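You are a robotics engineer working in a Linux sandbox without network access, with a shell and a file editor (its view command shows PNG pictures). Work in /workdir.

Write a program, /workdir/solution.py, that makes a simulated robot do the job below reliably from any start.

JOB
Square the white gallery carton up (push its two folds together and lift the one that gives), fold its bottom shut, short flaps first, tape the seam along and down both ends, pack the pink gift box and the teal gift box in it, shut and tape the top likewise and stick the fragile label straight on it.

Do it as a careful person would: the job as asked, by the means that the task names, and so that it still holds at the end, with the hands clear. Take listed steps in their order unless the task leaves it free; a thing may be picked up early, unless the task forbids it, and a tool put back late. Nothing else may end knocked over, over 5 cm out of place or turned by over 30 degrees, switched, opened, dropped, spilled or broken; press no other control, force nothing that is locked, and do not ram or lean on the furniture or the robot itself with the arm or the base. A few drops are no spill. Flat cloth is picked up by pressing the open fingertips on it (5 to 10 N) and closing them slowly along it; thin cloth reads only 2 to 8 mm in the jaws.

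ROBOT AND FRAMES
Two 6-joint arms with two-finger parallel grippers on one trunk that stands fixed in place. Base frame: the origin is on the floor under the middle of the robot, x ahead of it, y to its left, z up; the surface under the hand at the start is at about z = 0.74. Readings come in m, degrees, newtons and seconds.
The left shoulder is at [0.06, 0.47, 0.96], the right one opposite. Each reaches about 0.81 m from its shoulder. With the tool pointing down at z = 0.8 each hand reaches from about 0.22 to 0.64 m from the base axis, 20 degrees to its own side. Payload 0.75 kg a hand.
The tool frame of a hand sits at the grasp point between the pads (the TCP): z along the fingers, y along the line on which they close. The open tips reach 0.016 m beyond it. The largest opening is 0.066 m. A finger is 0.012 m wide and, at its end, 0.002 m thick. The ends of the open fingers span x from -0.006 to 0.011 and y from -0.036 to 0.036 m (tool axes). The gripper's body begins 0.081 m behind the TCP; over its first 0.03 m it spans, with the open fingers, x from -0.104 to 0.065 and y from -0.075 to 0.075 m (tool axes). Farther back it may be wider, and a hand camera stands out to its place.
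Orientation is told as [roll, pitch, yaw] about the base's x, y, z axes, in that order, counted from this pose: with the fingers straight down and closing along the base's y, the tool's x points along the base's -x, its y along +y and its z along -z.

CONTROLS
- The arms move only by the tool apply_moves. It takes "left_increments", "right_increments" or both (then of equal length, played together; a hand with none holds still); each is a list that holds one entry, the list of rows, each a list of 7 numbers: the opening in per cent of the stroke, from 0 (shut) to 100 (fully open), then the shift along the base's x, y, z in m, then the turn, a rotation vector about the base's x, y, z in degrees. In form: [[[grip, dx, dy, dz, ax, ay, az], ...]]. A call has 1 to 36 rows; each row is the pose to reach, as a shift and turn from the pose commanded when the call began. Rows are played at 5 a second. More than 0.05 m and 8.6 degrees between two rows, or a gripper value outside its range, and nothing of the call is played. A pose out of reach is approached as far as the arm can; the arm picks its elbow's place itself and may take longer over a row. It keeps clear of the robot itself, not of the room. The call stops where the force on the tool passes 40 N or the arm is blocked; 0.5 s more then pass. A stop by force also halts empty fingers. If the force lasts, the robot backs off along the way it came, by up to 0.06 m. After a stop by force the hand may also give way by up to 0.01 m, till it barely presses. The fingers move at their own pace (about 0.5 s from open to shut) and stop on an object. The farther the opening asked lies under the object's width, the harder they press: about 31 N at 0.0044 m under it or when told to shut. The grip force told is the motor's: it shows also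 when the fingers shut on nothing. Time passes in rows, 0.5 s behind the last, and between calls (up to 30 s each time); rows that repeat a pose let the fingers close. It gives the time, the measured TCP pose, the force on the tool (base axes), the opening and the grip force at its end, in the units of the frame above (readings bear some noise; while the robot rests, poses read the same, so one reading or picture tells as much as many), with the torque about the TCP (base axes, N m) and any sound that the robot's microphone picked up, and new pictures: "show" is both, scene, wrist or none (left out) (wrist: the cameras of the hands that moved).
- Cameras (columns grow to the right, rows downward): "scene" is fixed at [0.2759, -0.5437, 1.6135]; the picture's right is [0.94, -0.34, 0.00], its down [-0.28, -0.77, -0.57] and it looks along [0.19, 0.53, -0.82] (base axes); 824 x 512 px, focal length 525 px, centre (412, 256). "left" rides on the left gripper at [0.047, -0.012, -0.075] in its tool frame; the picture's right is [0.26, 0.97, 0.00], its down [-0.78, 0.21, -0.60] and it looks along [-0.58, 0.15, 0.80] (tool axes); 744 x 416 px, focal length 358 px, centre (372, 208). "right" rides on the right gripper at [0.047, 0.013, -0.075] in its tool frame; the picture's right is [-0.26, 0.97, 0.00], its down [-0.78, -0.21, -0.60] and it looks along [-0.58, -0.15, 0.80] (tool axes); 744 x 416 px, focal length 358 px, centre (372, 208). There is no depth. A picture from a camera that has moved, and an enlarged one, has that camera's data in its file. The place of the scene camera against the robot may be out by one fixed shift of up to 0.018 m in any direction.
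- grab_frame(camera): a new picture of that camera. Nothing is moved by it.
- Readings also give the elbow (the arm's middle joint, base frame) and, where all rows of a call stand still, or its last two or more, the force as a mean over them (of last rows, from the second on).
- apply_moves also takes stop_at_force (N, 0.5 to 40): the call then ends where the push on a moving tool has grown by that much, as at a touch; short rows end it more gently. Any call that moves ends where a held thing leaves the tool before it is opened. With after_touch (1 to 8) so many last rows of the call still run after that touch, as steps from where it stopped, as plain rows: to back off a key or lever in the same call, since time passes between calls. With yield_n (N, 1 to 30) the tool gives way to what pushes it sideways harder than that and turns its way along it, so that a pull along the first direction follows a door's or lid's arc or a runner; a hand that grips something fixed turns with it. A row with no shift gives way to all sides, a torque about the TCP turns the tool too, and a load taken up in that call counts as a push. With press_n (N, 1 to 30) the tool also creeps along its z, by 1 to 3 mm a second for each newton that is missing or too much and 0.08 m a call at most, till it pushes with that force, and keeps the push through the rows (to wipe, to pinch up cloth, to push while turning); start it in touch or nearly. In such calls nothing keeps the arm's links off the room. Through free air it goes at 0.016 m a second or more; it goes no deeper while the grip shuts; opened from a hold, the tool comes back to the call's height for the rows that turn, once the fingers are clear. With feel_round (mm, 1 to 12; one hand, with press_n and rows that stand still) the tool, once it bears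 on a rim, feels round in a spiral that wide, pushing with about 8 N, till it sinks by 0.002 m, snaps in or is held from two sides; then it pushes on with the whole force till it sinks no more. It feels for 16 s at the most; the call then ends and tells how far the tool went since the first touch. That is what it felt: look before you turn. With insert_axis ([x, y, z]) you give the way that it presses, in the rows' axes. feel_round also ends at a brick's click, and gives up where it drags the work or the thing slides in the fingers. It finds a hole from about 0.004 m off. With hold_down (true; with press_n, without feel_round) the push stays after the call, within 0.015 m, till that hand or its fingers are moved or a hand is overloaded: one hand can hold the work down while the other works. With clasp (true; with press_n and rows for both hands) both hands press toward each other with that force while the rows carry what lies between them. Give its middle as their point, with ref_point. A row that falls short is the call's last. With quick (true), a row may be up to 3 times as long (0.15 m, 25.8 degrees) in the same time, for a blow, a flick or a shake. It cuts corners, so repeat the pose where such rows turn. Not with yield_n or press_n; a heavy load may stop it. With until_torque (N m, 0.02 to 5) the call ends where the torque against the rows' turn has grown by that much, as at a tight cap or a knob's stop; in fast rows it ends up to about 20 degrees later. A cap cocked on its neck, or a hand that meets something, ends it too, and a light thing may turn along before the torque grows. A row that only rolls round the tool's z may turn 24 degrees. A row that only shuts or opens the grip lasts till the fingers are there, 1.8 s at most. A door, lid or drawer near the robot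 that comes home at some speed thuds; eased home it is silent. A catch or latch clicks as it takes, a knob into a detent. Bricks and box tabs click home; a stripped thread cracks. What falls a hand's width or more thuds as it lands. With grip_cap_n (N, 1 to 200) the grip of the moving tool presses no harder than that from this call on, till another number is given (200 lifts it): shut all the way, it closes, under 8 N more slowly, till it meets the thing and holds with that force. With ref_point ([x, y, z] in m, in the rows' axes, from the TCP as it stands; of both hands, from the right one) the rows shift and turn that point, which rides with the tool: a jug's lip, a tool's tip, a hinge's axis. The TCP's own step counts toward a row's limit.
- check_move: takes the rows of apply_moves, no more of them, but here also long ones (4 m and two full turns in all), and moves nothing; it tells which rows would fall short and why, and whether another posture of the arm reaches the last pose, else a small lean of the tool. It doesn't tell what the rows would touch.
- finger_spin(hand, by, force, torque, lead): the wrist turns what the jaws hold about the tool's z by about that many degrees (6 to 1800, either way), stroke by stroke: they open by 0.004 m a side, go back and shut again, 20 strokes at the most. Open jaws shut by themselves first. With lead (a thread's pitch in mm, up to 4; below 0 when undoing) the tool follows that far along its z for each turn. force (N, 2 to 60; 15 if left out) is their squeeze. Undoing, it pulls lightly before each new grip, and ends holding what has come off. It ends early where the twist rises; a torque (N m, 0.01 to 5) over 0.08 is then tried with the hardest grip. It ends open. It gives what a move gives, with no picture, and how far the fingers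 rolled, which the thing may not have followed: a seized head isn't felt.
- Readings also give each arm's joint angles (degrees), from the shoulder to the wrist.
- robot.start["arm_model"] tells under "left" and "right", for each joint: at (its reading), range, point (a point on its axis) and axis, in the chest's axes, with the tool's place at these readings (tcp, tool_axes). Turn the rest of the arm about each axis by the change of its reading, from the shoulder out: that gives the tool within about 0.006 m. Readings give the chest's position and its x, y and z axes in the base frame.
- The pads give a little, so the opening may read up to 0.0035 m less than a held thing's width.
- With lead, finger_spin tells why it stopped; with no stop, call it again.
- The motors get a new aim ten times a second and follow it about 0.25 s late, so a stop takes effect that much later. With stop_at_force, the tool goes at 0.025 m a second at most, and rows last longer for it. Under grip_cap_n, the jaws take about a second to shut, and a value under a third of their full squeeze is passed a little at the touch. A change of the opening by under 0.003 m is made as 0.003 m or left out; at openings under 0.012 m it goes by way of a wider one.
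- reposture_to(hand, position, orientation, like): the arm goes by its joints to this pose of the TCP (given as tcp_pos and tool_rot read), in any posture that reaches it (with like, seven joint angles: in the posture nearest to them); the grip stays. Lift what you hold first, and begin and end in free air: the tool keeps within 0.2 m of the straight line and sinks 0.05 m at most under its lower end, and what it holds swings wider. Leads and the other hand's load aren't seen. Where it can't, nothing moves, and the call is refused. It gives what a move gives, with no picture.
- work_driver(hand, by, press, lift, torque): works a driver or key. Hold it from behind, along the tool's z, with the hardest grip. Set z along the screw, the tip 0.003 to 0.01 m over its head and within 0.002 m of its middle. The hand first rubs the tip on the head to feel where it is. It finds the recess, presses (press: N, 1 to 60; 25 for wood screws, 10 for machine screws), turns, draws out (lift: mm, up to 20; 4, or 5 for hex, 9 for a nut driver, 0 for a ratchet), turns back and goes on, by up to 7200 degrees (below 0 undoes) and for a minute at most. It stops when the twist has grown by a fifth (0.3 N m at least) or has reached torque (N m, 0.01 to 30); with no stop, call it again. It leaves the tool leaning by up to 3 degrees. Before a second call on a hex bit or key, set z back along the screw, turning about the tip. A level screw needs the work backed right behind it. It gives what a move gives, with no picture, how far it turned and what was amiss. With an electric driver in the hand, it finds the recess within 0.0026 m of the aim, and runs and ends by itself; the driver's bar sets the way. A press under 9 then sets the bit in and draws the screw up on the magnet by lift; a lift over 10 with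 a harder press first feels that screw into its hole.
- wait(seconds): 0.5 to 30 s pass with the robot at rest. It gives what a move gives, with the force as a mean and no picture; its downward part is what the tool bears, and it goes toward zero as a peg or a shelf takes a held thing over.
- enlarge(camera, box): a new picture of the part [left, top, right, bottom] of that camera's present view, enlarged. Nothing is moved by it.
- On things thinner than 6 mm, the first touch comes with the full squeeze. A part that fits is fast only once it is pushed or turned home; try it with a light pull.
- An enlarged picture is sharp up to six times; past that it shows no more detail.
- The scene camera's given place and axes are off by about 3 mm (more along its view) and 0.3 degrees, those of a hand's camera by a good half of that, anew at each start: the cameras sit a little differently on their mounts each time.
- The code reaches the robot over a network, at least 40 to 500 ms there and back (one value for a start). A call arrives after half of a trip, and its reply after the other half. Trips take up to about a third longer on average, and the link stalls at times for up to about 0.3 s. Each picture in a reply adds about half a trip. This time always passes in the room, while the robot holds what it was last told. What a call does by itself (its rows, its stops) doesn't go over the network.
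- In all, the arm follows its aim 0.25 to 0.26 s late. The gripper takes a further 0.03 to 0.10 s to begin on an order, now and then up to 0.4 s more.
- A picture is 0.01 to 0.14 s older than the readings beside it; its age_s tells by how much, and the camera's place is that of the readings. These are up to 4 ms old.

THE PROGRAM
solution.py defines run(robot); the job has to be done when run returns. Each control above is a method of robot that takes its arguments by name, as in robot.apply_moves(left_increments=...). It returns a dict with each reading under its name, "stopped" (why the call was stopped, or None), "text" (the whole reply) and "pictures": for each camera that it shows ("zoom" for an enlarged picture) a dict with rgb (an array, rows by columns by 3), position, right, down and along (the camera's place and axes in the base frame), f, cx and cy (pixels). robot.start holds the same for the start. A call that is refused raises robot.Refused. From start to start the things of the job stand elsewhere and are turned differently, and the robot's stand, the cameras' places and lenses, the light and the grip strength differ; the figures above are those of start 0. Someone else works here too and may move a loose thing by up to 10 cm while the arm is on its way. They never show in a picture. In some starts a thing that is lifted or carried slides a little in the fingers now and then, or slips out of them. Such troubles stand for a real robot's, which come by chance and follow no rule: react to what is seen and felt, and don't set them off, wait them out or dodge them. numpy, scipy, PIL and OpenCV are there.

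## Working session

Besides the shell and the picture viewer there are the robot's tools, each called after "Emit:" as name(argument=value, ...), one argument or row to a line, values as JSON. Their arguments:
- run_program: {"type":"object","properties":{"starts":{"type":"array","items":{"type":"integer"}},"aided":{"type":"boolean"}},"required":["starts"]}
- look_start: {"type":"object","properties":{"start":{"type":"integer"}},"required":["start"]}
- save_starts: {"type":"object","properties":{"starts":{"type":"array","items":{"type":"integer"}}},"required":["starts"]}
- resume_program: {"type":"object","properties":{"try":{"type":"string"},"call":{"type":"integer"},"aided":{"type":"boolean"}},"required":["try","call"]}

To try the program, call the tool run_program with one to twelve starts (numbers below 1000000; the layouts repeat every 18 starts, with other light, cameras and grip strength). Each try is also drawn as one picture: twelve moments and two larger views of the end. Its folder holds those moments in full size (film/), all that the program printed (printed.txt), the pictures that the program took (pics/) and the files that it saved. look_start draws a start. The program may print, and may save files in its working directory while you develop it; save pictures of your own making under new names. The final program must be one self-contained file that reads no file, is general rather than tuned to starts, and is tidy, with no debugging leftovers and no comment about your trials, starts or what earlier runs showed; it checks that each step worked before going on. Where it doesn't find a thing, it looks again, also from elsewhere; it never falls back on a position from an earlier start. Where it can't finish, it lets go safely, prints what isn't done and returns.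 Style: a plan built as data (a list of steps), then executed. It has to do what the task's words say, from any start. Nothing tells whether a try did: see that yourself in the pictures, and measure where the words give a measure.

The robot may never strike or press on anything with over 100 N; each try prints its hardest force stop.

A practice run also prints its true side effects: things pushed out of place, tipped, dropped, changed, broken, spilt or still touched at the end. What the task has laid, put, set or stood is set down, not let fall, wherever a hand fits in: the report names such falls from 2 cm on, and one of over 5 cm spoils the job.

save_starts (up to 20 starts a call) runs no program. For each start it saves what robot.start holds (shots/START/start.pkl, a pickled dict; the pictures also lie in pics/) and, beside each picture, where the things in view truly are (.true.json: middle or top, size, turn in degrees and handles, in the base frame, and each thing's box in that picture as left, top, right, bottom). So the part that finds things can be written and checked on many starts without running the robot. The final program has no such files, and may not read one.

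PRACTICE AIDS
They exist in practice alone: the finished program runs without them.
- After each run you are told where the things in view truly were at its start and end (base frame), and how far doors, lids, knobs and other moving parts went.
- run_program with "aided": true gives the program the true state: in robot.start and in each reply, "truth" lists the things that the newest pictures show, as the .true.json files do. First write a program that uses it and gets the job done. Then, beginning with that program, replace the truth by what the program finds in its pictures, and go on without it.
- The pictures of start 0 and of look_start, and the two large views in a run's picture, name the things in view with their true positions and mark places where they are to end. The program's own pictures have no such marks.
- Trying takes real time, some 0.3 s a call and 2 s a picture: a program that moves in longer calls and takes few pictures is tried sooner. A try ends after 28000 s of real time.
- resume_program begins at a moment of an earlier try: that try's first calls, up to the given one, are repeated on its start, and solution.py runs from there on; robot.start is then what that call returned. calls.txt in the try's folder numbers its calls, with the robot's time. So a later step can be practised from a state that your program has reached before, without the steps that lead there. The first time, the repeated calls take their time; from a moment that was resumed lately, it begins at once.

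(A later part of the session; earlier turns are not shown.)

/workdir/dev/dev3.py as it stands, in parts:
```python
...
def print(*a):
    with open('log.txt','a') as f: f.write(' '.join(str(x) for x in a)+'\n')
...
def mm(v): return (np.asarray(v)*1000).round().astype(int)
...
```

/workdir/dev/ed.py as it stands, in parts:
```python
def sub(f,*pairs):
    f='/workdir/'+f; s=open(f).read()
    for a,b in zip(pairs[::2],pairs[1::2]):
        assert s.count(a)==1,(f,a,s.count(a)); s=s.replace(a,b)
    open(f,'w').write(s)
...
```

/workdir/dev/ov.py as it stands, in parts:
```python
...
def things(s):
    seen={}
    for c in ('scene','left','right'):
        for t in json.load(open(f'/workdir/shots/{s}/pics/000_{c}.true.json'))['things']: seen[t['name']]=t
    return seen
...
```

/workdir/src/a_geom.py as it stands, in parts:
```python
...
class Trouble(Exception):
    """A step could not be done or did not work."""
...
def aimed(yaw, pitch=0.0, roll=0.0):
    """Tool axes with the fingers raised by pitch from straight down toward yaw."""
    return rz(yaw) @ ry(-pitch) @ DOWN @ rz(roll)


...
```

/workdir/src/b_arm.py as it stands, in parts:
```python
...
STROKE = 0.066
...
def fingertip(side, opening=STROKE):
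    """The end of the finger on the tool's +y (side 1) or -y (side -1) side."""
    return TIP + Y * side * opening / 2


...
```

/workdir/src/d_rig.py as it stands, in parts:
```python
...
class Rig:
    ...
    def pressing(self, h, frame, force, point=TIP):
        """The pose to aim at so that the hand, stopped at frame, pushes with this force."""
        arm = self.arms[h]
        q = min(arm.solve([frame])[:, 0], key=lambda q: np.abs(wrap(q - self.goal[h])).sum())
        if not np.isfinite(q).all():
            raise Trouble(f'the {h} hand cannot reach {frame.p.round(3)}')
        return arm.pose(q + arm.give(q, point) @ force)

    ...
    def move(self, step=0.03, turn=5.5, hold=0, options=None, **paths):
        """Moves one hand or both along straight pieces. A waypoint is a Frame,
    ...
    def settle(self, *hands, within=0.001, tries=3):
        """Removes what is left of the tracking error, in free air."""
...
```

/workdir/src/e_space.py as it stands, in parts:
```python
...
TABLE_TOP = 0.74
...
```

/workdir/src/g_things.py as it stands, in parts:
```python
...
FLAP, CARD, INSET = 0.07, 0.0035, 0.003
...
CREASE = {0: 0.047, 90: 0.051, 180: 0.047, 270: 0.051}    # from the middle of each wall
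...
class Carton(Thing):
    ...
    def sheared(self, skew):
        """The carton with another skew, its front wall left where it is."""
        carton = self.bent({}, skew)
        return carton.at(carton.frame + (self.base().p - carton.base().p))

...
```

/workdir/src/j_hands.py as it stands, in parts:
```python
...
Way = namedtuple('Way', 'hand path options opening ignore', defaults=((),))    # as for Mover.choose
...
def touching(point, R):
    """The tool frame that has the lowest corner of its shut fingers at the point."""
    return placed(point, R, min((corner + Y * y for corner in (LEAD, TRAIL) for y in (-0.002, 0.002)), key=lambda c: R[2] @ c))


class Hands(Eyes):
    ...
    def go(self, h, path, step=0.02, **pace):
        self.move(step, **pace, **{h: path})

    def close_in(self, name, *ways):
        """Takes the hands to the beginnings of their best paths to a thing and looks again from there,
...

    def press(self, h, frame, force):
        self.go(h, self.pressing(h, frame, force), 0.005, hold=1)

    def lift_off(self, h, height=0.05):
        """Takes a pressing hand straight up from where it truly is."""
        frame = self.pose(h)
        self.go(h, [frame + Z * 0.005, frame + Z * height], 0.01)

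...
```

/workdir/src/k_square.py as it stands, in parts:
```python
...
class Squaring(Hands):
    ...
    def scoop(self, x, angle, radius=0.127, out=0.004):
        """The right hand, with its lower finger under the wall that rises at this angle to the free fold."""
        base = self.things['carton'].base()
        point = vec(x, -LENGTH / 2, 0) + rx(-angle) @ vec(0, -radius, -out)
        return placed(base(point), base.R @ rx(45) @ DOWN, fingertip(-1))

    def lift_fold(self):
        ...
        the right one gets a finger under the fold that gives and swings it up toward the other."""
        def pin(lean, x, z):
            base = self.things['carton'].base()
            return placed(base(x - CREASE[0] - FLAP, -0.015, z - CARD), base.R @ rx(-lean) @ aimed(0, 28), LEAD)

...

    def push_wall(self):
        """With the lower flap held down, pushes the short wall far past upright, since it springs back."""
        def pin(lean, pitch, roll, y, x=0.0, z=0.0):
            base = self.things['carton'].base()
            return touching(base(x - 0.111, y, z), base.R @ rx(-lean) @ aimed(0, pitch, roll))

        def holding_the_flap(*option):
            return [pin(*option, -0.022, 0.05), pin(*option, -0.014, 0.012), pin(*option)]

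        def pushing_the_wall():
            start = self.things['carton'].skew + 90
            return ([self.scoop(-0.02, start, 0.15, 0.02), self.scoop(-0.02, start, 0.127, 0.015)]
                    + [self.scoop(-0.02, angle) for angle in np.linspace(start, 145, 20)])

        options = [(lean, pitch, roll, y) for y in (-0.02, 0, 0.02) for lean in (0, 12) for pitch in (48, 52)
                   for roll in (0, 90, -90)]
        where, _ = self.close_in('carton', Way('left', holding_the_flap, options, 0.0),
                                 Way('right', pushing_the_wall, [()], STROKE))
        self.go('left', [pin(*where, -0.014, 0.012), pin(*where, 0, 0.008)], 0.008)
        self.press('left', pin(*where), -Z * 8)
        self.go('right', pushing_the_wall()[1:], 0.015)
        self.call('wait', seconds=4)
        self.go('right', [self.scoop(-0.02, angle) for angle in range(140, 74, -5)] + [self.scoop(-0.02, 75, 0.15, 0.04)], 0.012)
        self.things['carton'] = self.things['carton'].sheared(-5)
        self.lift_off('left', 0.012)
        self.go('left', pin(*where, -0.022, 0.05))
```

```bash
cd /workdir; cat src/l_turn.py src/m_fold.py src/n_tape.py
```

```text
# --------------------------------------------------------- turning the carton

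FOLDING_PLACE = Frame(vec(0.42, -0.15, 0), rz(133))    # where both hands reach all flaps and the whole seam
FILLING_PLACE = Frame(vec(0.44, -0.27, 0), rz(115))    # where the right hand reaches into it
LID = 0.053    # the outside of the shut flaps, above the carton's middle


class Turning(Squaring):
    """Stands the carton on either end at a place of work."""

    def __init__(self, robot):
        super().__init__(robot)
        self.end = 'bottom'    # the end toward which the carton's z points

    def stands(self, end, place):
        if end != self.end:
            self.end, self.things['carton'] = end, self.things['carton'].from_other_end()
        carton = self.things['carton'] = self.see('carton').facing(place.R[:, 0])
        return carton.frame.near(place + Z * carton.frame.p[2], 0.012, 6)

    def stand(self, end, place):
        if self.things['carton'].frame.R[2, 2] < -0.7:
            self.tip_over()
        else:
            self.carry(place)

    def low_way(self, goal, clearance):
        """Frames that take the carton to the goal, just clear of the table."""
        carton = self.things['carton']
        return [carton.at(carton.frame.toward(goal, t)).on_table().frame + Z * clearance for t in np.linspace(0, 1, 9)]

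    def carry(self, place):
        """Takes the carton by a flap and the wall under it, and stands it at the place."""
        clearance = 0.002 if self.things['carton'].frame.R[2, 2] > 0.7 else 0.025

        def carrying_the_carton(side, roll, lean, turn, slant=0):
            carton = self.things['carton']
            grip = carton.wall(side) @ Frame(Z * 0.056, rx(lean) @ tool_axes(-Z, X * roll))
            held = carton.frame.inverse() @ grip
            way = [frame @ held for frame in self.low_way(place @ Frame(Z * 0, rz(turn)), clearance)]
            down = way[-1] - Z * (clearance - 0.001)
            return [backed(grip, 0.1), grip] + way + [down, backed(down, 0.1)]

        def options():
            carton = self.things['carton']
            sides = [side for side in LONG + SHORT if carton.wall(side).R[2, 0] > -0.5 and carton.flaps[side, 1] < 12]
            turns = [turn for turn in (0, 180) if self.room('carton', self.low_way(
                place @ Frame(Z * 0, rz(turn)), clearance)[2:]) > 0.005]
            return [(side, roll, lean, turn) for side in sides for lean in (0, 15, -15) for roll in (1, -1) for turn in turns]

        path = carrying_the_carton(*self.close_in('carton', Way('right', carrying_the_carton, options, 0.03)))
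        self.go('right', path[1], 0.015)
        self.take('right', 'carton', (0.0005, 0.008))
        self.go('right', path[2:-2], 0.015, turn=4)
        self.go('right', path[-2], 0.006)
        self.release('right', 0.03)
        self.go('right', path[-1])

    def tip_over(self):
        """Lays the carton that stands on its open flaps on a long wall, those flaps toward the robot.
        The right hand pushes a short flap aside to take the near long flap by its end."""
        opening, inward = 0.028, 0.034

        def lower():
            return self.things['carton'].from_other_end().facing(FOLDING_PLACE.R[:, 0])

        def steady(yaw, pitch, roll, height=0.0):
            frame = lower().frame
            return placed(frame(0, 0, LID + height), frame.R @ aimed(yaw, pitch, roll), TIP)

        def steadying_the_carton(*option):
            return [steady(*option, 0.04), steady(*option)]

        def at_flap(depth):
            carton = lower()
            y = carton.frame.local(carton.flap(90, -1)(0, 0, 0.04))[1]
            return placed(carton.frame(-0.1035 + depth, y, -0.096), carton.frame.R @ aimed(0, 55), LEAD)

        def way(x, y):
            turn = lower().frame.inverse() @ self.things['carton'].frame
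            return self.low_way(Frame(vec(x, y, 0), rz(90) @ rx(90)) @ turn, 0.012)

        def tipping_the_carton(x, y):
            held = self.things['carton'].frame.inverse() @ at_flap(inward)
            frames = [frame @ held for frame in way(x, y)]
            down = frames[-1] - Z * 0.012
            return [at_flap(-0.025), at_flap(0), at_flap(inward)] + frames + [down, down - Y * 0.06]

        def options():
            return [(x, y) for y in (-0.1, -0.13, -0.16) for x in (0.46, 0.48) if self.room('carton', way(x, y)) > 0.008]

        place, where = self.close_in('carton', Way('right', tipping_the_carton, options, opening), Way(
            'left', steadying_the_carton,
            [(yaw, pitch, roll) for pitch in (60, 45) for yaw in (180, 160) for roll in (0, 180)], 0.05))
        path = tipping_the_carton(*place)
        self.go('left', steady(*where, 0.004), 0.01)
        self.press('left', steady(*where), -Z * 15)
        self.go('right', path[2], 0.004, hold=1)
        self.settle('right')
        self.take('right', 'carton', (0.0005, 0.008))
        self.lift_off('left', 0.06)
        self.things['carton'] = self.carried('right')
        self.rest('left')
        self.go('right', path[3], 0.008)
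        self.go('right', path[4:-2], 0.015, turn=4)
        self.go('right', path[-2], 0.008)
        self.release('right', opening)
        self.go('right', path[-1], 0.01)
        carton = self.things['carton']
        self.things['carton'] = carton.bent({(max(SHORT, key=lambda side: -carton.wall(side).p[1]), 1): 18})


# ------------------------------------------------------------ folding flaps

SHORT_SHUT = 85    # from here on, the long flaps pass over the short ones


class Folding(Turning):
    """Folds the upper flaps. Each has to go well past its place, since the card springs back."""

    def __init__(self, robot):
        super().__init__(robot)
        self.overbend = {}    # (end, side): the angle to which that short flap was last pushed

    def expect_flaps(self, angles):
        self.things['carton'] = self.things['carton'].bent({(side, 1): angle for side, angle in angles.items()})

    def short_flaps_shut(self):
        carton = self.see('carton')
        return min(carton.flaps[side, 1] for side in SHORT) >= SHORT_SHUT

    def fold_short_flaps(self):
        carton = self.things['carton']
        if self.end == 'bottom' and max(carton.flaps[side, 1] for side in SHORT) < 15:
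            self.break_crease()
        else:
            self.squeeze_short_flaps()

    def break_crease(self):
        """Bends one short flap by a pinch; that keeps the open tube from shearing flat."""
        def pinch(side, roll, lean, angle):
            return self.things['carton'].flap(side, 1, angle) @ Frame(Z * 0.06, rx(lean) @ tool_axes(-Z, X * roll))

        def bending_a_flap(*option):
            start = self.things['carton'].flaps[option[0], 1]
            return [pinch(*option, start) + Z * 0.05] + [pinch(*option, a) for a in np.linspace(start, 50, 6)]

        where = self.close_in('carton', Way('right', bending_a_flap, [
            (side, roll, lean) for lean in (0, 15, -15) for side in (180, 0) for roll in (1, -1)], 0.03))
        path = bending_a_flap(*where)
        self.go('right', path[1], 0.015)
        self.go('right', 0.0, hold=3, options={'grip_cap_n': 20})
        self.go('right', path[2:], 0.008, turn=4, hold=2)
        self.go('right', [pinch(*where, 40), pinch(*where, 28)], 0.008, turn=4)
        self.go('right', 0.03, hold=2)
        self.go('right', backed(self.aim('right'), 0.06))
        self.expect_flaps({where[0]: 26})

    def squeeze_short_flaps(self):
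        """Each hand pushes its flap in with one finger, then squeezes the crease between flap and wall."""
        sides, leans = {'right': 180, 'left': 0}, {'right': 0, 'left': 16}

        def at(h, angle, roll, out=0.0):
            def course(*values):
                return np.interp(angle, [0, 30, 60, 90, 110, 135, 160, 175], values)
            carton = self.things['carton']
            wall = carton.wall(sides[h])
            pitch = course(32, 25, 15, 8, 4, 0, 0, 0) + leans[h] * course(0.5, 0.6, 0.8, 1, 1, 1, 1, 1)
            R, opening = wall.R @ aimed(180, pitch, roll), course(50, 55, 62, 62, 55, 38, 20, 10) / 1000
            point = carton.flap(sides[h], 1, angle)(CARD / 2 + out + 0.002 * max(0, cosd(angle)), 0,
                                                    course(56, 56, 54, 50, 47, 42, 38, 36) / 1000)
            return placed(point - R[:, 0] * 0.01, R, fingertip(-np.sign(R[:, 1] @ wall.R[:, 0]), opening)), opening

        def start(h):
            return self.things['carton'].flaps[sides[h], 1]

        def folding_a_short_flap(h, roll):
            return ([at(h, start(h), roll, 0.02)[0] + Z * (0.04 + 0.04 * sind(start(h)))]
                    + [at(h, angle, roll)[0] for angle in np.linspace(start(h), 175, 10)])

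        rolls = dict(self.close_in('carton', *[Way(h, folding_a_short_flap, [(h, 90), (h, -90)], 0.055, (other(h),))
                                               for h in sides]))
        ends = {}
        for h, side in sides.items():
            last = self.overbend.get((self.end, side))
            ends[h] = 163 if last is None else min(175, last + 2 * max(0, 89 - start(h)))
            self.overbend[self.end, side] = ends[h]
        self.move(0.01, **{h: at(h, start(h), rolls[h], 0.008) for h in sides})
        self.settle(*sides)
        self.move(0.006, hold=1, options={'grip_cap_n': FULL_GRIP},
                  **{h: [at(h, a, rolls[h]) for a in np.linspace(start(h), ends[h], 30)] for h in sides})
        self.call('wait', seconds=9)
        self.move(0.01, hold=1, **{h: [at(h, a, rolls[h]) for a in np.linspace(ends[h], 75, 10)] for h in sides})
        self.move(**{h: self.aim(h) + Z * 0.08 for h in sides})
        self.expect_flaps({side: 88 for side in SHORT})

    def long_flaps_folded(self):
        carton = self.see('carton')
        return min(carton.flaps[side, 1] for side in LONG) > 36

    def fold_long_flaps(self):
        """Both hands lay the long flaps flat; they spring half open till the tape holds them."""
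        sides = {'right': 90, 'left': 270}

        def at(h, angle, roll, yaw, out=0.0):
            carton = self.things['carton']
            point = carton.flap(sides[h], 1, angle)(CARD / 2 + 0.002 + out, 0, 0.056 - 0.008 * angle / 90)
            return placed(point, carton.wall(sides[h]).R @ aimed(180 + yaw, 55 - angle / 9, roll), TIP)

        def start(h):
            return self.things['carton'].flaps[sides[h], 1]

        def folding_a_long_flap(h, option):
            return [at(h, start(h), *option, 0.025) + Z * 0.02] + [at(h, a, *option) for a in np.linspace(start(h), 90, 7)]

        options = [(roll, yaw) for yaw in (0, 20, -20, 40, -40, 55, -55) for roll in (0, 90, -90, 180)]
        ways = dict(self.close_in('carton', *[Way(h, folding_a_long_flap, [(h, o) for o in options], 0.0, (other(h),))
                                              for h in sides]))
        self.move(0.01, **{h: at(h, start(h), *ways[h], 0.006) for h in sides})
        self.settle(*sides)
        self.move(0.006, hold=1, **{h: [at(h, a, *ways[h]) for a in np.linspace(start(h), 92, 19)] for h in sides})
        self.call('wait', seconds=6)
        self.move(0.008, **{h: [at(h, a, *ways[h]) for a in range(90, 39, -10)] + [at(h, 40, *ways[h], 0.03)] for h in sides})
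        self.expect_flaps({side: 46 for side in LONG})


# ------------------------------------------------------------------- taping

GUN_GRIP = vec(-0.042, -0.017, 0)
GUN_SLANTS = [(lean, pitch) for lean in (0, 7, -7) for pitch in (35, 44, 27, 19, 10)]    # of the hand that takes it
GUN_SUNK = Frame(GUN_GRIP, aimed(0, 54, 180))    # lifted, the gun sinks till its handle meets the hand
GUN_PARKED = -0.54    # no farther left than this, it is clear of the carton's way
OVER_END, OVER_TOP = LENGTH / 2 + CARD + ROLLER_RADIUS, LID + ROLLER_RADIUS    # the roller's axis, in touch


class Taping(Folding):
    """Runs a strip up the far end wall, along the seam and down the near end wall."""

    def __init__(self, robot):
        super().__init__(robot)
        self.gun_home = None

    def take_gun(self):
        def taking_the_gun(lean, pitch):
            grip = self.things['gun'].frame @ Frame(GUN_GRIP, rx(lean) @ aimed(0, pitch, 180))
            return [backed(grip, 0.07), grip, grip + Z * 0.06, grip + Z * 0.15]

        path = taking_the_gun(*self.close_in('gun', Way('right', taking_the_gun, GUN_SLANTS, STROKE)))
        self.gun_home = self.gun_home or self.things['gun'].frame
        self.go('right', path[1], 0.015)
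        self.settle('right')
        self.take('right', 'gun', (0.016, 0.025), 16)
        self.go('right', path[2:], 0.012)
        self.go('right', 0.0, hold=2, options={'grip_cap_n': FULL_GRIP})
        self.hold('right', 'gun', self.held['right'].thing, GUN_SUNK)

    def see_gun(self):
        """Measures how the gun sits in the hand."""
        _, gun, grip = self.held['right']
        points, pose = self.carried('right').edges()[0], self.pose('right')
        views = [self.picture(camera, 'gun', points) for camera in ('scene', 'left')]
        for swing in (0, -10, 10, -20):
            fit = Fit(lambda p: gun.at(pose @ Frame(p[:3], spin(p[3:] + Y * swing)) @ grip.inverse()),
                      (0.005, 0.001, 0.005, 1, 5, 1), views)
            if fit.borne > 0.6:
                return self.hold('right', 'gun', gun, fit.thing.frame.inverse() @ pose)
        raise Trouble('the gun was not seen in the hand')

    def lay_gun(self, place):
        """The nose touches down first, and the handle turns level in the fingers."""
        def laying_the_gun(lean, pitch):
            grip = place @ Frame(self.held['right'].grip.p * vec(1, 1, 0), rx(lean) @ aimed(0, pitch, 180))
            return [grip + Z * 0.15, grip + Z * 0.06, grip + Z * 0.002, backed(grip, 0.07)]

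        path = laying_the_gun(*self.approach('right', laying_the_gun, GUN_SLANTS, None, ('table',)))
        self.go('right', path[1:3], 0.008, hold=2, options={'grip_cap_n': 16})
        self.release('right', STROKE, place)
        self.go('right', path[3])

    def gun_is_home(self):
        return self.see('gun').frame.near(self.gun_home, 0.025, 12)

    def return_gun(self):
        self.take_gun()
        self.lay_gun(self.gun_home)

    def is_taped(self):
        carton = self.see('carton')
        if min(carton.flaps[side, 1] for side in LONG) < 80:
            return False
        seam = grid((-0.093, 0.093), (-0.01, 0.01), 0.01) + Z * LID
        wall = grid((0.012, 0.045), (-0.01, 0.01), 0.008)[:, ::-1] + X * (LENGTH / 2 + CARD)
        for h, points, facing in (('scene', seam, Z), ('right', wall @ rz(180), Z - X), ('left', wall, Z + X)):
            points = carton.frame(points)
            if h == 'scene':
                view = self.picture(h, 'carton', points)
            else:
                view = self.look(h, 'carton', points.mean(0), 0.22, carton.frame.R @ unit(facing), 25)
                self.rest(h)
            points = points[view.shows(points)]
            taped = view.likeness('tape', view.project(points)[None])[0] > 0.5
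            print('tape', h, ''.join('#' if t else '.' for t in taped))
            if len(points) < 6 or taped.mean() < 0.93:
                return False
        return True

    def tape(self):
        def hold(roll, pitch, height=0.0):
            frame = self.things['carton'].frame
            return placed(frame(0.066, 0, LID + height), frame.R @ aimed(180, pitch, roll), TIP)

        def holding_the_flaps(*option):
            return [hold(*option, height) for height in (0.075, 0.03, 0)]

        self.take_gun()
        self.rest('right')
        where = self.close_in('carton', Way('left', holding_the_flaps, [
            (roll, pitch) for pitch in (45, 55) for roll in (0, 180)], STROKE))
        self.go('left', [hold(*where, 0.04), hold(*where, 0.015)], 0.005)
        self.press('left', hold(*where), -Z * 14)
        self.expect_flaps({side: 90 for side in LONG})
        if not self.glance('carton', 'left') or min(self.things['carton'].flaps[side, 1] for side in LONG) < 80:
            raise Trouble('the long flaps are not held down')
        self.run_strip(self.things['carton'].level())
        self.lift_off('left', 0.06)
        self.rest('left')
        home = self.gun_home
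        self.lay_gun(home + Y * min(0, GUN_PARKED - home.p[1]) if self.end == 'bottom' else home)

    def run_strip(self, frame):
        """The gun leans toward the way it goes, and is pressed on each face only once it has got there."""
        def nose(x, z, lean):
            gun = placed(vec(x, 0, z), ry(lean) @ np.column_stack([-Z, -X, Y]), GUN_ROLLER)
            return frame @ gun @ self.held['right'].grip

        def pressed(x, z, lean, force):
            return self.pressing('right', nose(x, z, lean), frame.R @ force, self.held['right'].grip.local(GUN_ROLLER))

        def starting_the_strip():
            return [nose(-OVER_END - 0.03, 0.025, -50), nose(-OVER_END, 0.008, -50), nose(-OVER_END, 0.055, -50),
                    nose(-0.1, OVER_TOP, -10), nose(0, OVER_TOP, 5)]

        def ending_the_strip(lean):
            return [nose(OVER_END + 0.004, 0.05, lean), nose(OVER_END, 0.002, lean), pressed(OVER_END, 0.002, lean, -X * 8)]

        def steady(x, y, yaw, pitch, roll, height=0.0):
            return placed(frame(x, y, LID + height), frame.R @ aimed(yaw, pitch, roll), TIP)

        def steadying_the_carton(*option):
            return [steady(*option, 0.03), steady(*option)]

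        def waiting(aside, height):
            return [steady(*where, height) - frame.R[:, 1] * aside]

        self.approach('right', starting_the_strip, [()], None, ('carton', 'left', 'table'))
        self.see_gun()
        self.go('right', nose(-OVER_END - 0.006, 0.008, -50), 0.01)
        self.settle('right')
        self.go('right', pressed(-OVER_END, 0.008, -50, X * 9), 0.004, hold=1)
        self.go('right', pressed(-OVER_END, 0.055, -50, X * 9), 0.004)
        self.go('right', [nose(-OVER_END - 0.001, 0.055, -50), nose(-OVER_END, OVER_TOP + 0.004, -35),
                          nose(-0.101, OVER_TOP + 0.004, -10)], 0.004, turn=3)
        self.go('right', pressed(-0.101, OVER_TOP, -10, -Z * 8), 0.003, hold=1)
        self.go('right', [pressed(x, OVER_TOP, lean, -Z * 8) for x, lean in ((-0.06, 0), (0.005, 5))], 0.006, turn=3)

        lean = max(option for _, option, _ in self.choose(
            'right', ending_the_strip, [(lean,) for lean in range(72, 50, -3)], None, ('carton', 'left'), free_start=False))[0]
        rest = [nose(0.085, OVER_TOP, 25), nose(0.1, OVER_TOP, 35), nose(OVER_END, 0.05, lean),
                nose(OVER_END, 0, lean), nose(OVER_END, 0, 35)]
        swept = [self.own_boxes('right', q) for q in self.arms['right'].follow([self.aim('right')] + rest, self.goal['right'])]
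        self.lift_off('left', 0.03)
        with self.keeping_clear(swept[1:]):
            _, where, _ = self.choose('left', steadying_the_carton, [
                (x, y, yaw, pitch, roll) for y in (-0.03, -0.04) for x in (0, -0.025) for yaw in (100, 115, 130, 145)
                for pitch in (45, 60) for roll in (0, 180, 90, -90)], 0.0, ('carton', 'right'), free_start=False)[0]
        self.approach('left', waiting, [(aside, height) for aside in (0.04, 0.06, 0.08) for height in (0.03, 0.06)], 0.0)
        self.go('right', pressed(0.085, OVER_TOP, 25, -Z * 8), 0.006, turn=3)
        self.go('left', [steady(*where, 0.02), steady(*where, 0.005)], 0.01)
        self.press('left', steady(*where), -Z * 14)
        self.go('right', [pressed(0.1015, OVER_TOP, 35, -Z * 6), pressed(0.112, 0.06, 45, -Z * 4),
                          nose(OVER_END + 0.003, 0.054, 55), nose(OVER_END + 0.003, 0.046, lean)], 0.004, turn=3)
        self.go('right', pressed(OVER_END, 0.046, lean, -X * 8), 0.004, hold=1)
        self.go('right', pressed(OVER_END, 0.002, lean, -X * 8), 0.004)
        self.go('right', [pressed(OVER_END, 0.002, lean, -X * 2), pressed(OVER_END, 0.002, 35, -X * 2)], 0.004, turn=3)
        self.go('right', [nose(OVER_END + 0.03, 0.002, 30), nose(OVER_END + 0.03, 0.12, 20)], 0.01)
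```

```bash
cd /workdir; cat src/o_pack.py src/p_job.py dev/plan.py dev/mk dev/dev3.py 2>/dev/null; ls dev; cat dev/lib.py
```

```text
# --------------------------------------------------------- packing and label

GENTLE_GRIP = 12
FLOOR = -0.045    # the inside of the shut bottom, in the carton's frame
RELAY_PLACES = [Frame(vec(0.41, y, TABLE_TOP), rz(-55)) for y in (-0.05, -0.03, -0.07)]    # both hands reach these
LABEL_PINCH = 0.017


def gift_grip(turn, pitch, along, depth):
    return placed(rz(turn) @ vec(along, 0, GIFT[2] - depth), aimed(turn, pitch), TIP)


class Packing(Taping):
    """Puts the gift boxes crosswise on the carton's floor, and the label on its top."""

    def __init__(self, robot):
        super().__init__(robot)
        self.contents = {}    # gift box: its place along the carton
        self.label_laid = False

    def in_carton(self, name):
        return (np.abs(self.things['carton'].frame.local(self.things[name].frame.p)[:2]) < vec(LENGTH, WIDTH) / 2).all()

    def is_packed(self, name):
        carton = self.see('carton')
        if self.in_carton(name):
            floor = carton.frame(grid((-0.09, 0.09), (-0.06, 0.06), 0.005) + Z * (FLOOR + GIFT[2]))
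            view = self.look('right', name, floor.mean(0), 0.3, Z, 15)
            self.rest('right')
            share = view.likeness(self.things[name].colour, view.project(floor)[None]).mean()
            print('share', name, round(share, 2))
            if share > 0.08:
                fit = self.match(self.things[name], [view])
                box = self.things.pop(name)
                self.contents[name] = carton.frame.local((fit.thing if fit.sure() else box).frame.p)[0]
                return True
        self.see(name)
        return False

    def pack(self, name):
        try:
            self.put_in(name)
        except NoPosture:
            if self.held:
                raise
            self.relay(name)

    def take_gift(self, h, name, above, grip):
        self.go(h, above.toward(grip, 0.55))
        self.settle(h)
        self.go(h, grip, 0.01)
        self.take(h, name, (GIFT[1] - 0.006, GIFT[1] + 0.003), GENTLE_GRIP)

    def relay(self, name):
        """Moves a gift box to where the right hand can take it."""
        def relaying_a_box(turn, pitch, along, place):
            grip = gift_grip(turn, pitch, along, 0.02)
            here, there = self.things[name].frame @ grip, place @ Frame(Z * 0, rz(-turn)) @ grip
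            return [here + Z * 0.06, here, here + Z * 0.045, there + Z * 0.045, there + Z * 0.001, there + Z * 0.06]

        def options():
            return [(turn, pitch, along, place) for place in RELAY_PLACES if self.room(name, [place]) > 0.012
                    for along in (0, -0.02, 0.02, -0.04, 0.04) for pitch in (20, 10, 30, 40) for turn in (0, 180)]

        h = 'left' if self.things[name].frame.p[1] > -0.12 else 'right'
        path = relaying_a_box(*self.close_in(name, Way(h, relaying_a_box, options, STROKE)))
        self.take_gift(h, name, *path[:2])
        self.go(h, path[2:4])
        self.go(h, path[4], 0.008)
        self.release(h, STROKE)
        self.go(h, path[5])

    def put_in(self, name):
        """The first box goes toward the end whose flap stands straighter, the second one beside it."""
        carton = self.things['carton']
        if self.contents:
            first, = self.contents.values()
            x = first - np.sign(first) * (GIFT[1] + 0.01)
        else:
            x = -0.042 if carton.flaps[0, 1] > carton.flaps[180, 1] else 0.042

        def inside(turn, x, height):
            return carton.frame @ Frame(vec(x, 0, FLOOR + height), ry(-310 * x) @ rz(-90 - turn))

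        def packing_a_box(turn):
            grip = gift_grip(turn, 23, 0.035, 0.013)
            here = self.things[name].frame @ grip
            way = [inside(turn, *place) @ grip for place in ((0, 0.19), (0, 0.05), (x, 0.045), (x, 0.008 + abs(x) / 7))]
            return [here + Z * 0.06, here, here + Z * 0.2] + way

        turn, = self.close_in(name, Way('right', packing_a_box, [(0,), (180,)], STROKE, ('carton',)))
        path = packing_a_box(turn)
        self.take_gift('right', name, *path[:2])
        self.go('right', path[2:4])
        self.settle('right')
        self.go('right', path[4], 0.01)
        self.go('right', path[5:], 0.005, turn=2)
        self.release('right', 0.062, carton.frame @ Frame(vec(x, 0, FLOOR), rz(-90 - turn)))
        self.go('right', path[5:2:-1], 0.01)

    def label_place(self):
        """On the front flap, along the seam."""
        carton = self.things['carton']
        return carton.level() @ Frame(vec(0, 0.031 * sind(carton.front), LID), rz(180))

    def is_labelled(self):
        self.see('carton')
        if not self.label_laid:
            return False
        place = self.label_place()
        self.things['label'] = Thing(place, LABEL_SHAPE, 'red', LABEL_BAND)
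        return self.see('label').frame.near(place, 0.03, 10)

    def stick_label(self):
        """Takes the label by the end that stands out of its feeder, lets the other end touch down and
        lowers it in an arc; then dabs it down."""
        def pinch(roll, out=0.0):
            frame = self.things['feeder'].frame
            return placed(frame(LABEL_PINCH - LABEL_END - out, 0, 0), frame.R @ aimed(0, 80, roll), TIP)

        def lay(roll, angle):
            place = self.label_place()
            point = X * LABEL_END + ry(angle) @ X * (LABEL_PINCH - 2 * LABEL_END + 0.001)
            return placed(place(point), place.R @ aimed(0, 65, roll), TIP)

        def taking_the_label(roll):
            return [pinch(roll, 0.05), pinch(roll), pinch(roll, 0.04) + Z * 0.05]

        def laying_the_label(roll):
            return [lay(roll, 39) + Z * 0.05, lay(roll, 39), lay(roll, 5), lay(roll, 5) - self.label_place().R[:, 0] * 0.035]

        def dab(yaw, pitch, roll, x, height=0.0):
            place = self.label_place()
            return touching(place(x, 0, height), place.R @ aimed(yaw, pitch, roll))

        def dabbing_the_label(*option):
            return [dab(*option, 0.04, 0.03), dab(*option, 0.04), dab(*option, -0.048)]

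        if self.label_laid:
            raise Trouble('the label does not lie straight on the carton')
        if 'left' not in self.held:
            rolls = [option for _, option, _ in self.choose('left', laying_the_label, [(90,), (-90,)], 0.008, ('carton',))]
            roll, = self.close_in('feeder', Way('left', taking_the_label, rolls, 0.024))
            self.go('left', pinch(roll), 0.01)
            self.settle('left')
            self.go('left', 0.0, hold=3, options={'grip_cap_n': FULL_GRIP})
            label = Thing(self.things['feeder'].frame, LABEL_SHAPE)
            self.hold('left', 'label', label, label.frame.inverse() @ self.aim('left'))
            self.go('left', pinch(roll, 0.01) + Z * 0.01, 0.004)
            self.go('left', [pinch(roll, 0.04) + Z * 0.05, pinch(roll, 0.04) + Z * 0.1], 0.008)
        roll = 90 * np.sign(self.held['left'].grip.R[2, 1] * aimed(0, 80, 90)[2, 1])
        self.approach('left', laying_the_label, [(roll,)], None, ('carton',))
        self.glance('carton', 'left')
        self.go('left', lay(roll, 39) + Z * 0.012, 0.01)
        self.settle('left')
        self.go('left', [lay(roll, angle) for angle in (39, 34, 28, 22, 16, 10)], 0.004)
        self.settle('left', tries=1)
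        self.go('left', lay(roll, 5), 0.004)
        self.label_laid = True
        self.release('left', 0.008, self.label_place())
        self.go('left', [lay(roll, 5) + self.label_place().R @ vec(-back, 0, up)
                         for back, up in ((0.012, 0), (0.035, 0.003), (0.045, 0.03))], 0.003)
        where = self.approach('left', dabbing_the_label, [
            (yaw, pitch, turn) for pitch in (55, 65) for yaw in (0, -15) for turn in (0, 180, 90, -90)], 0.0, ('carton', 'label'))
        for x in (0.04, 0.01, -0.02, -0.048):
            self.go('left', [dab(*where, x, 0.018), dab(*where, x, 0.004), self.pressing('left', dab(*where, x), -Z * 6),
                             dab(*where, x, 0.018)], 0.004)


# ------------------------------------------------------------------ the job

class Job(Packing):
    def __init__(self, robot):
        super().__init__(robot)
        self.calibrated = False
        self.things['clutter'] = Thing(Frame(Z * TABLE_TOP), CLUTTER_SHAPE)

    def is_calibrated(self):
        return self.calibrated

    def get_bearings(self):
        self.overview = self.view('scene', self.robot.start['pictures']['scene'])
        for h in HANDS:
            self.repose(h, self.q(h))
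        self.find_flat_carton()
        self.calibrated = self.calibrate()

    def all_found(self):
        return 'clutter' not in self.things

    def find_things(self):
        wanted = {name: Thing(Frame(Z * TABLE_TOP), GIFT_SHAPE, name.split()[0], GIFT_LID) for name in GIFTS}
        wanted['gun'] = Gun(Frame(Z * 0)).on_table()
        wanted['feeder'] = Thing(Frame(Z * 0), FEEDER_SHAPE, 'grey').on_table()
        for name, thing in wanted.items():
            if name not in self.things:
                self.search(name, thing)
        del self.things['clutter']

    def recover(self, trouble=None):
        """Gets the hands clear and sets down what they hold, except the label while there is hope for it."""
        for h in HANDS:
            if h in self.held and isinstance(trouble, Slipped):
                self.release(h, self.opening[h])
            elif h in self.held and self.held[h].name == 'carton':
                self.go(h, self.aim(h) - Z * (self.carried(h).boxes().lowest() - TABLE_TOP), 0.008)
                self.release(h, 0.03)
        for h in HANDS:
            self.withdraw(h)
        for h, held in list(self.held.items()):
            if held.name == 'gun':
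                self.lay_gun(held.thing.frame)
            elif held.name != 'label' or trouble is None:
                self.put_down(h, held.thing.frame)
            self.rest(h)

    def achieve(self, step):
        """Checks, acts and checks again, till the step's aim is met or its attempts are used up."""
        for attempt in range(step.attempts + 1):
            try:
                if step.check(self, *step.arguments):
                    return True
                if attempt < step.attempts:
                    step.act(self, *step.arguments)
                    for h in HANDS:
                        self.withdraw(h)
            except Trouble as trouble:
                print(f'{step.what}: {trouble}')
                with contextlib.suppress(Trouble):
                    self.recover(trouble)
        return False


Step = namedtuple('Step', 'what check act arguments attempts', defaults=((), 4))


def shutting(end):
    return [Step(f'stand the carton with its {end} up', Job.stands, Job.stand, (end, FOLDING_PLACE), 6),
            Step(f'fold the short flaps of the {end}', Job.short_flaps_shut, Job.fold_short_flaps, (), 6),
            Step(f'fold the long flaps of the {end}', Job.long_flaps_folded, Job.fold_long_flaps),
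            Step(f'tape the {end}', Job.is_taped, Job.tape)]


PLAN = [Step('find the carton and calibrate on it', Job.is_calibrated, Job.get_bearings),
        Step('find the other things', Job.all_found, Job.find_things),
        Step('square the carton up', Job.is_square, Job.square_up, (), 10),
        *shutting('bottom'),
        Step('turn the carton over', Job.stands, Job.stand, ('top', FILLING_PLACE), 8),
        *[Step(f'pack the {name}', Job.is_packed, Job.pack, (name,), 8) for name in GIFTS],
        *shutting('top'),
        Step('put the gun back', Job.gun_is_home, Job.return_gun),
        Step('stick the label on', Job.is_labelled, Job.stick_label)]


def run(robot):
    job = Job(robot)
    for i, step in enumerate(PLAN):
        if not job.achieve(step):
            with contextlib.suppress(Trouble):
                job.recover()
            print('Not done: ' + '; '.join(later.what for later in PLAN[i:]))
            return
    print('The carton is packed, taped and labelled.')
def experiment(g):
    g.troubles=0
    for i,step in enumerate(PLAN):
        if i<getattr(g,'step',0): continue
        if i>=globals().get('UNTIL',99): break
        g.step=i
        def check(g,*a,step=step):
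            g.save(); print(f"== {i} {step.what} @{g.n} t{g.reading['time']:.0f}"); return getattr(g,step.check.__name__)(*a)
        if not g.achieve(step._replace(check=check,act=getattr(Dev,step.act.__name__))): print('FAILED'); return
        g.step=i+1
    print('finished',g.reading['time'])
#!/bin/bash
# mk file [settings...] : builds solution.py with the dev layer; e.g. mk dev/plan.py "RESUME=('078',120)" UNTIL=5
cd /workdir; cat src/[a-y]_*.py dev/dev3.py $1 > solution.py; shift
for a in "$@"; do echo "$a" >> solution.py; done
python3 -m py_compile solution.py && echo built
import os, glob, pickle, builtins, time
def print(*a):
    with open('log.txt','a') as f: f.write(' '.join(str(x) for x in a)+'\n')
np.set_printoptions(suppress=True,linewidth=200)
class _P(pickle.Pickler):
    def reducer_override(s,o):
        if isinstance(o,type) and globals().get(o.__name__) is o and o.__module__ not in('builtins',) and not o.__module__.startswith(('numpy','scipy')): return eval,(f'__import__("builtins")._G["{o.__name__}"]',)
        return NotImplemented
builtins._G=globals()
def _get(s): d={k:v for k,v in s.__dict__.items() if k!='tints'}; d['rgb']=cv2.imencode('.jpg',s.rgb,[cv2.IMWRITE_JPEG_QUALITY,97,cv2.IMWRITE_JPEG_SAMPLING_FACTOR,cv2.IMWRITE_JPEG_SAMPLING_FACTOR_444])[1]; return d
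def _set(s,d): s.__dict__.update(d); s.rgb=cv2.imdecode(d['rgb'],1)
View.__getstate__=_get; View.__setstate__=_set
def dump(o,path):
    os.makedirs(os.path.dirname(path),exist_ok=True)
    with open(path,'wb') as f: _P(f).dump(o)
def mm(v): return (np.asarray(v)*1000).round().astype(int)
NAMES={90:'front',0:'left',180:'right',270:'back'}
def true_carton(T,like=None):
    "the carton from the truth, named like the one given"
    n=max(t['n'] for k,t in T.items() if k.startswith('carton'))
    wall=max((T[k] for k in ('carton left wall','carton right wall','carton back wall') if k in T),key=lambda t:t['n'])
    th=wall['now'] if 'back' not in wall['name'] else 180-wall['now']
    C=Carton(Frame(Z*0),th-90,{(s,e):T.get(f'carton {NAMES[s]} {w} flap',{'now':0})['now'] for s in SIDES for e,w in((1,'bottom'),(-1,'top'))},90)
    A,B=[],[]
    for s in SIDES:
        t=T.get(f'carton {NAMES[s]} wall' if s!=90 else 'carton')
        if t and t['n']==n: A.append(C.wall(s).p); B.append(t['centre'])
        if t and t['n']==n and s!=90: A.append(C.wall(s).p+Z*0.1); B.append(np.array(t['centre'])+0.1*np.array(t['axis']))
        for e,w in((1,'bottom'),(-1,'top')):
            t=T.get(f'carton {NAMES[s]} {w} flap')
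            if t and t['n']==n: A+=[C.flap(s,e).p,C.flap(s,e)(0,0,0.035)]; B+=[t['pivot'],t['centre']]
    A,B=np.array(A),np.array(B); R=Rotation.align_vectors(B-B.mean(0),A-A.mean(0))[0].as_matrix()
    C=C.at(Frame(B.mean(0)-R@A.mean(0),R)); C.res=np.abs(C.frame(A)-B).max()
    if like is not None:
        if C.frame.R[:,2]@like.frame.R[:,2]<0: C=C.from_other_end()
        C=C.facing(like.frame.R[:,0])
    return C
def tell(C): return f"{mm(C.frame.p)} psi{heading(C.frame.R[:,0]):.0f} up{C.frame.R[2,2]:.2f} sk{C.skew:.0f} {[round(C.flaps[s,1]) for s in SIDES]} {[round(C.flaps[s,-1]) for s in SIDES]}".replace(', ',',')
def differ(C,T): return f"d{mm(C.frame.p-T.frame.p)} r{rotvec(C.frame.R@T.frame.R.T).round().astype(int)} sk{C.skew-T.skew:.0f} {[round(C.flaps[s,1]-T.flaps[s,1]) for s in SIDES]} {[round(C.flaps[s,-1]-T.flaps[s,-1]) for s in SIDES]}".replace(', ',',')
TRUE={'gun':'red tape gun','feeder':'fragile label','label':'fragile label'}
def compare(name,thing,T):
    try:
        if name=='carton': t=true_carton(T,thing); return 'T'+tell(t)+' | '+differ(thing,t)
        t=T[TRUE.get(name,name)]; c=thing.frame(0,0,GIFT[2]/2 if name in GIFTS else 0)
        return f"T{mm(t['centre'])} yaw{t.get('yaw')} tilt{t.get('tilt')} d{mm(c-t['centre'])} dyaw{wrap(heading(thing.frame.R[:,0])-t.get('yaw',0),90):.1f}"
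    except Exception as e: return 'no truth '+tell(thing) if name=='carton' else 'no truth '+str(mm(thing.frame.p))
_Base=globals().get('Job',Eyes)
class Dev(_Base):
    def __init__(s,robot):
        super().__init__(robot); s.n=0; s.truth={}; s.t0=time.time(); s.dry=type(robot).__name__=='R'
        if not s.dry and robot.start['time']>1:
            best=(9e9,)
            for f in sorted(glob.glob('/workdir/runs/*/st/index.txt'))[::-1]:
                for l in open(f):
                    x=np.array(l.split(),float); best=min(best,(round(np.abs(x[1:]-s.key()).sum(),4),-int(f.split('/')[3][:3]),f[:-9]+f'{int(x[0])}.pkl'))
            print('resumed',best); d=pickle.load(open(best[2],'rb')); [d.pop(k,0) for k in('dry','t0')]; s.__dict__.update(d)
        s.note(robot.start)
    def note(s,r):
        for t in r.get('truth') or []: s.truth[t['name'].replace('white gallery ','')]={**t,'n':s.n}
    def save(s):
        if s.dry: return
        d={k:v for k,v in s.__dict__.items() if k!='robot'}; d['reading']={k:v for k,v in s.reading.items() if k!='pictures'}; dump(d,f'st/{s.n}.pkl')
        open('st/index.txt','a').write(' '.join(map(str,[s.n,*s.key()]))+'\n')
    def key(s): return np.r_[s.reading['time']/100,s.reading['left_tcp_pos'],s.reading['right_tcp_pos']]
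    def call(s,name,**k):
        r=super().call(name,**k); s.n+=1; s.note(r)
        extra=[l for l in r.get('text','').split('\n') if l and not l.startswith(('time','left_','right_','chest','left joints','right joints','stopped in','stops so far'))]
        if extra and name not in('grab_frame','enlarge'): print('  TEXT',s.n,str(extra)[:150])
        if r.get('stopped'): print('  STOP',s.n,r['stopped'][:110])
        return r
    def picture(s,camera,name=None,points=None):
        v=super().picture(camera,name,points)
        if not s.dry: dump(dict(view=v,name=name,camera=camera,truth=s.truth,things=s.things,pose={h:s.pose(h) for h in HANDS}),f'v/{s.n:04}.pkl')
        return v
    def match(s,thing,views):
        f=super().match(thing,views); s.lastfit=f'{len(views)}v b{f.borne:.2f} s{f.slack[:3].max():.2f}'
        if not f.sure(): print('   unsure',s.n,s.lastfit)
        return f
    def adopt(s,name,views):
        if name=='carton' and globals().get('CHEAT'):
            t=s.match(s.things[name],views).thing; T=true_carton(s.truth,t); T=T.at(T.frame+s.gauge)
            bad=not t.frame.near(T.frame,0.004,2.5) or abs(t.skew-T.skew)>3 or max(abs(t.flaps[x,1]-T.flaps[x,1]) for x in SIDES)>6
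            print(f'  see {s.n}',s.lastfit,'CHEAT' if bad else '','T'+tell(T),'|',differ(t,T)); s.things[name]=T if bad else t; return True
        r=super().adopt(name,views); print(f'  see {s.n} {name[:6]}',s.lastfit,compare(name,s.things[name],s.truth)); return r
    def find_things(s):
        c=s.things['carton']; s.gauge=(c.frame.p-true_carton(s.truth).frame.p)*vec(1,1,0) if s.truth else 0*Z; print('gauge',mm(s.gauge)); super().find_things()
    def search(s,name,thing):
        super().search(name,thing); print(f'  search {s.n} {name[:6]}',compare(name,s.things[name],s.truth))
    def approach(s,h,path,*a,**k):
        o=super().approach(h,path,*a,**k)
        if not s.dry: print('  ',s.n,h[0],path.__name__,[x for x in o if not isinstance(x,Frame)])
        return o
    def recover(s,trouble=None):
        import traceback
        if trouble: print('   at',s.n,[f'{f.name}:{f.lineno}' for f in traceback.extract_tb(trouble.__traceback__)][2:])
        s.troubles=getattr(s,'troubles',0)+1
        if s.troubles>globals().get('PATIENCE',0): raise KeyboardInterrupt
        super().recover(trouble)
    def st(s,*hs):
        for h in hs or HANDS:
            print(f"  [{s.n}] t={s.reading['time']:.0f} {h[0]} p{s.pose(h).p.round(4)} e{mm(s.pose(h).p-s.aim(h).p)} F{s.force(h)} w{s.width(h)} g{s.reading[h+'_gripper_force']}")
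def why(g,h,frames,opening,ignore=(),skip=2):
    "prints what limits a path"
    tool=g.tool(h,opening,skip)
    parts={'trunk':TRUNK,'table':TABLE,**{n:t.boxes() for n,t in g.things.items() if n not in ignore}}
    if other(h) not in ignore: parts['other']=arm_boxes(g.arms[other(h)],g.goal[other(h)],g.tool(other(h)))
    for q in sorted(g.arms[h].solve(frames),key=lambda q:-leeway(q).min())[:1]:
        print(' leeway',leeway(q).round().tolist(),'q4',q[:,4].round().tolist(),'q2min',q[:,2].min().round())
        if np.isfinite(q).all() and leeway(q).min()>-10:
            b=arm_boxes(g.arms[h],q,tool)
            for n,p in parts.items():
                d=b.gaps(p,0.02)
                if d.min()<0.015:
                    i=int(np.argmin(d)); k=np.argmin([Boxes(b.middle[i:i+1,j:j+1],b.axes[i:i+1,j:j+1],b.half[i:i+1,j:j+1]).gaps(p)[0] for j in range(b.middle.shape[1])])
                    print('   ',n,mm(d).tolist(),'box',k,'of',b.middle.shape[1])
def run(robot):
    g=Dev(robot)
    try: experiment(g)
    except KeyboardInterrupt: print('halted')
    except Exception as e:
        import traceback; print('TROUBLE',repr(e),[f'{f.name}:{f.lineno}' for f in traceback.extract_tb(e.__traceback__)][1:])
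    g.save(); print('end call',g.n,'real',round(time.time()-g.t0),'cpu',round(time.process_time()))
cal1.py
cal2.py
cal3.py
dev3.py
devrig.py
dry.py
ed.py
grid.py
kin.py
last
layouts.pkl
lib.py
log
mk
mklay.py
mont.py
old
ov.py
plan.py
resume.txt
rig.py
see
t.py
x1.py
x2.py
"loads the sources for offline use"
import glob,pickle,builtins,json,sys,os,time
for _f in sorted(glob.glob('/workdir/src/[a-y]_*.py')): exec(compile(open(_f).read(),_f,'exec'))
_print=print
if os.path.exists('/workdir/dev/dev3.py'): exec(open('/workdir/dev/dev3.py').read()); print=_print
np.set_printoptions(suppress=True,linewidth=200)
def rundir(run): return glob.glob(f'/workdir/runs/{run}*')[0]
def state(run,n): return pickle.load(open(rundir(run)+f'/st/{n}.pkl','rb'))
from PIL import Image
def loadpic(path):
    p=json.load(open(path[:-4]+'.json')); p['rgb']=np.array(Image.open(path).convert('RGB')); return p
def shot_truth(s):
    T={}
    for x in sorted(glob.glob(f'/workdir/shots/{s}/pics/*.true.json')):
        d=json.load(open(x))
        for t in (d if isinstance(d,list) else d.get('things',d)): T[t['name'].replace('white gallery ','')]=t
    return T
def plan_view(v,F,xr,yr,res=0.0005,grid=0.02):
    xs=np.arange(xr[0],xr[1],res); ys=np.arange(yr[1],yr[0],-res); P=F(np.stack([*np.meshgrid(xs,ys),np.zeros((len(ys),len(xs)))],-1))
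    im=cv2.remap(v.rgb,v.project(P).astype(np.float32),None,cv2.INTER_LINEAR)
    if grid:
        for x in np.arange(np.ceil(xr[0]/grid),xr[1]/grid)*grid:
            u=int(round((x-xr[0])/res)); im[::3,min(u,len(xs)-1)]=(0,255,255); cv2.putText(im,f'{x*1000:.0f}',(u+1,10),0,0.35,(0,0,255))
        for y in np.arange(np.ceil(yr[0]/grid),yr[1]/grid)*grid:
            u=int(round((yr[1]-y)/res)); im[min(u,len(ys)-1),::3]=(0,255,255); cv2.putText(im,f'{y*1000:.0f}',(1,u-2),0,0.35,(0,0,255))
    return im
def overlay(v,thing,k=1.0,box=None):
    o=Outline(v,thing); im=cv2.resize(v.rgb,None,fx=k,fy=k,interpolation=cv2.INTER_AREA if k<1 else cv2.INTER_CUBIC)
    for u,s in zip((o.pixels+0.5)*k-0.5,o.side): cv2.circle(im,tuple(int(round(x*8)) for x in u),8,(255,0,0) if s else (0,0,255),-1,cv2.LINE_AA,3)
    if box and len(o.pixels): a=np.maximum(o.pixels.min(0)*k-15,0).astype(int); b=(o.pixels.max(0)*k+15).astype(int); im=im[a[1]:b[1],a[0]:b[0]]
    return im
def show(ims,cols=1,name='m'):
    h=max(i.shape[0] for i in ims); w=max(i.shape[1] for i in ims); rows=-(-len(ims)//cols); M=np.zeros((rows*h,cols*w,3),np.uint8)
    for k,i in enumerate(ims): M[k//cols*h:k//cols*h+i.shape[0],k%cols*w:k%cols*w+i.shape[1]]=i if i.ndim==3 else i[...,None]
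    Image.fromarray(M).save(f'/workdir/pics/{name}.png')
def saved(run,cam=None,name=None):
    "the saved pictures of a run"
    for f in sorted(glob.glob(rundir(run)+'/v/*.pkl')):
        d=pickle.load(open(f,'rb')); d['n']=int(f[-8:-4])
        if cam in (None,d['camera']) and name in (None,d['name']): yield d
```

```bash
cd /workdir; cat dev/ed.py; cat > /tmp/e.py <<'EOF'
exec(open('dev/ed.py').read())
s=open('src/k_square.py').read()
a=s.index('        def pin(lean, x, z):'); b=s.index('    def push_wall(self):')
new='''        def pin(roll, x, z):
            base = self.things['carton'].base()
            return touching(base(x - CREASE[0] - FLAP, -0.02, z - CARD), base.R @ aimed(0, 42, roll))

        def under(radius, z):
            return self.scoop(-0.1, 0, radius, CARD - z)

        def pinning_the_ledge(roll):
            return [pin(roll, -0.016, 0.04), pin(roll, 0, 0.005)]

        def lifting_the_fold():
            return [under(0.155, 0.04), under(0.131, 0.001), self.scoop(-0.1, 35), self.scoop(-0.1, 70)]

        _, (roll,) = self.close_in('carton', Way('right', lifting_the_fold, [()], STROKE),
                                   Way('left', pinning_the_ledge, [(90,), (-90,)], 0.0))
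        self.move(0.01, left=pin(roll, -0.015, 0.008), right=under(0.148, 0.008))
        self.settle('left', 'right')
        self.move(0.005, hold=1, left=self.pressing('left', pin(roll, -0.015, 0), -Z * 4), right=under(0.148, -0.005))
        left, right = self.tip_height('left'), self.pose('right')(fingertip(-1))[2] - TABLE_TOP
        self.move(0.004, left=pin(roll, -0.012, left + 0.006), right=under(0.146, right + 0.001))
        self.settle('left')
        self.go('left', pin(roll, 0.001, left + 0.006), 0.003, hold=1)
        self.press('left', self.pose('left') - Z * (self.tip_height('left') - left - 0.003), -Z * 4)
        print('ledge', mm([left, right]), round((self.tip_height('left') - left) * 1000, 1))
        if not 0.0015 < self.tip_height('left') - left < 0.0052:
            raise Trouble('the finger has missed the lower flap')
        self.go('right', under(0.13, right + 0.001), 0.003)
        self.go('right', [self.scoop(-0.1, angle) for angle in range(10, 71, 10)], 0.01, hold=3)
        self.go('right', [self.scoop(-0.1, angle) for angle in range(60, 14, -5)] + [self.scoop(-0.1, 15, 0.17)], 0.01)
        self.things['carton'] = self.things['carton'].sheared(-63)
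        self.lift_off('left', 0.015)
        self.go('left', pin(roll, -0.016, 0.04))

'''
open('src/k_square.py','w').write(s[:a]+new+s[b:])
sub('src/j_hands.py','''    def press(self, h, frame, force):''','''    def tip_height(self, h):
        """How far the shut fingers end above the table."""
        pose = self.pose(h)
        return pose.p[2] - touching(Z * TABLE_TOP, pose.R).p[2]

    def press(self, h, frame, force):''')
EOF
python3 /tmp/e.py; dev/mk dev/plan.py UNTIL=6 CHEAT=1
```

```text
def sub(f,*pairs):
    f='/workdir/'+f; s=open(f).read()
    for a,b in zip(pairs[::2],pairs[1::2]):
        assert s.count(a)==1,(f,a,s.count(a)); s=s.replace(a,b)
    open(f,'w').write(s)
def between(f,a,b,new):
    f='/workdir/'+f; s=open(f).read(); i=s.index(a); j=s.index(b,i+1) if b else len(s); open(f,'w').write(s[:i]+new+s[j:])
built
```

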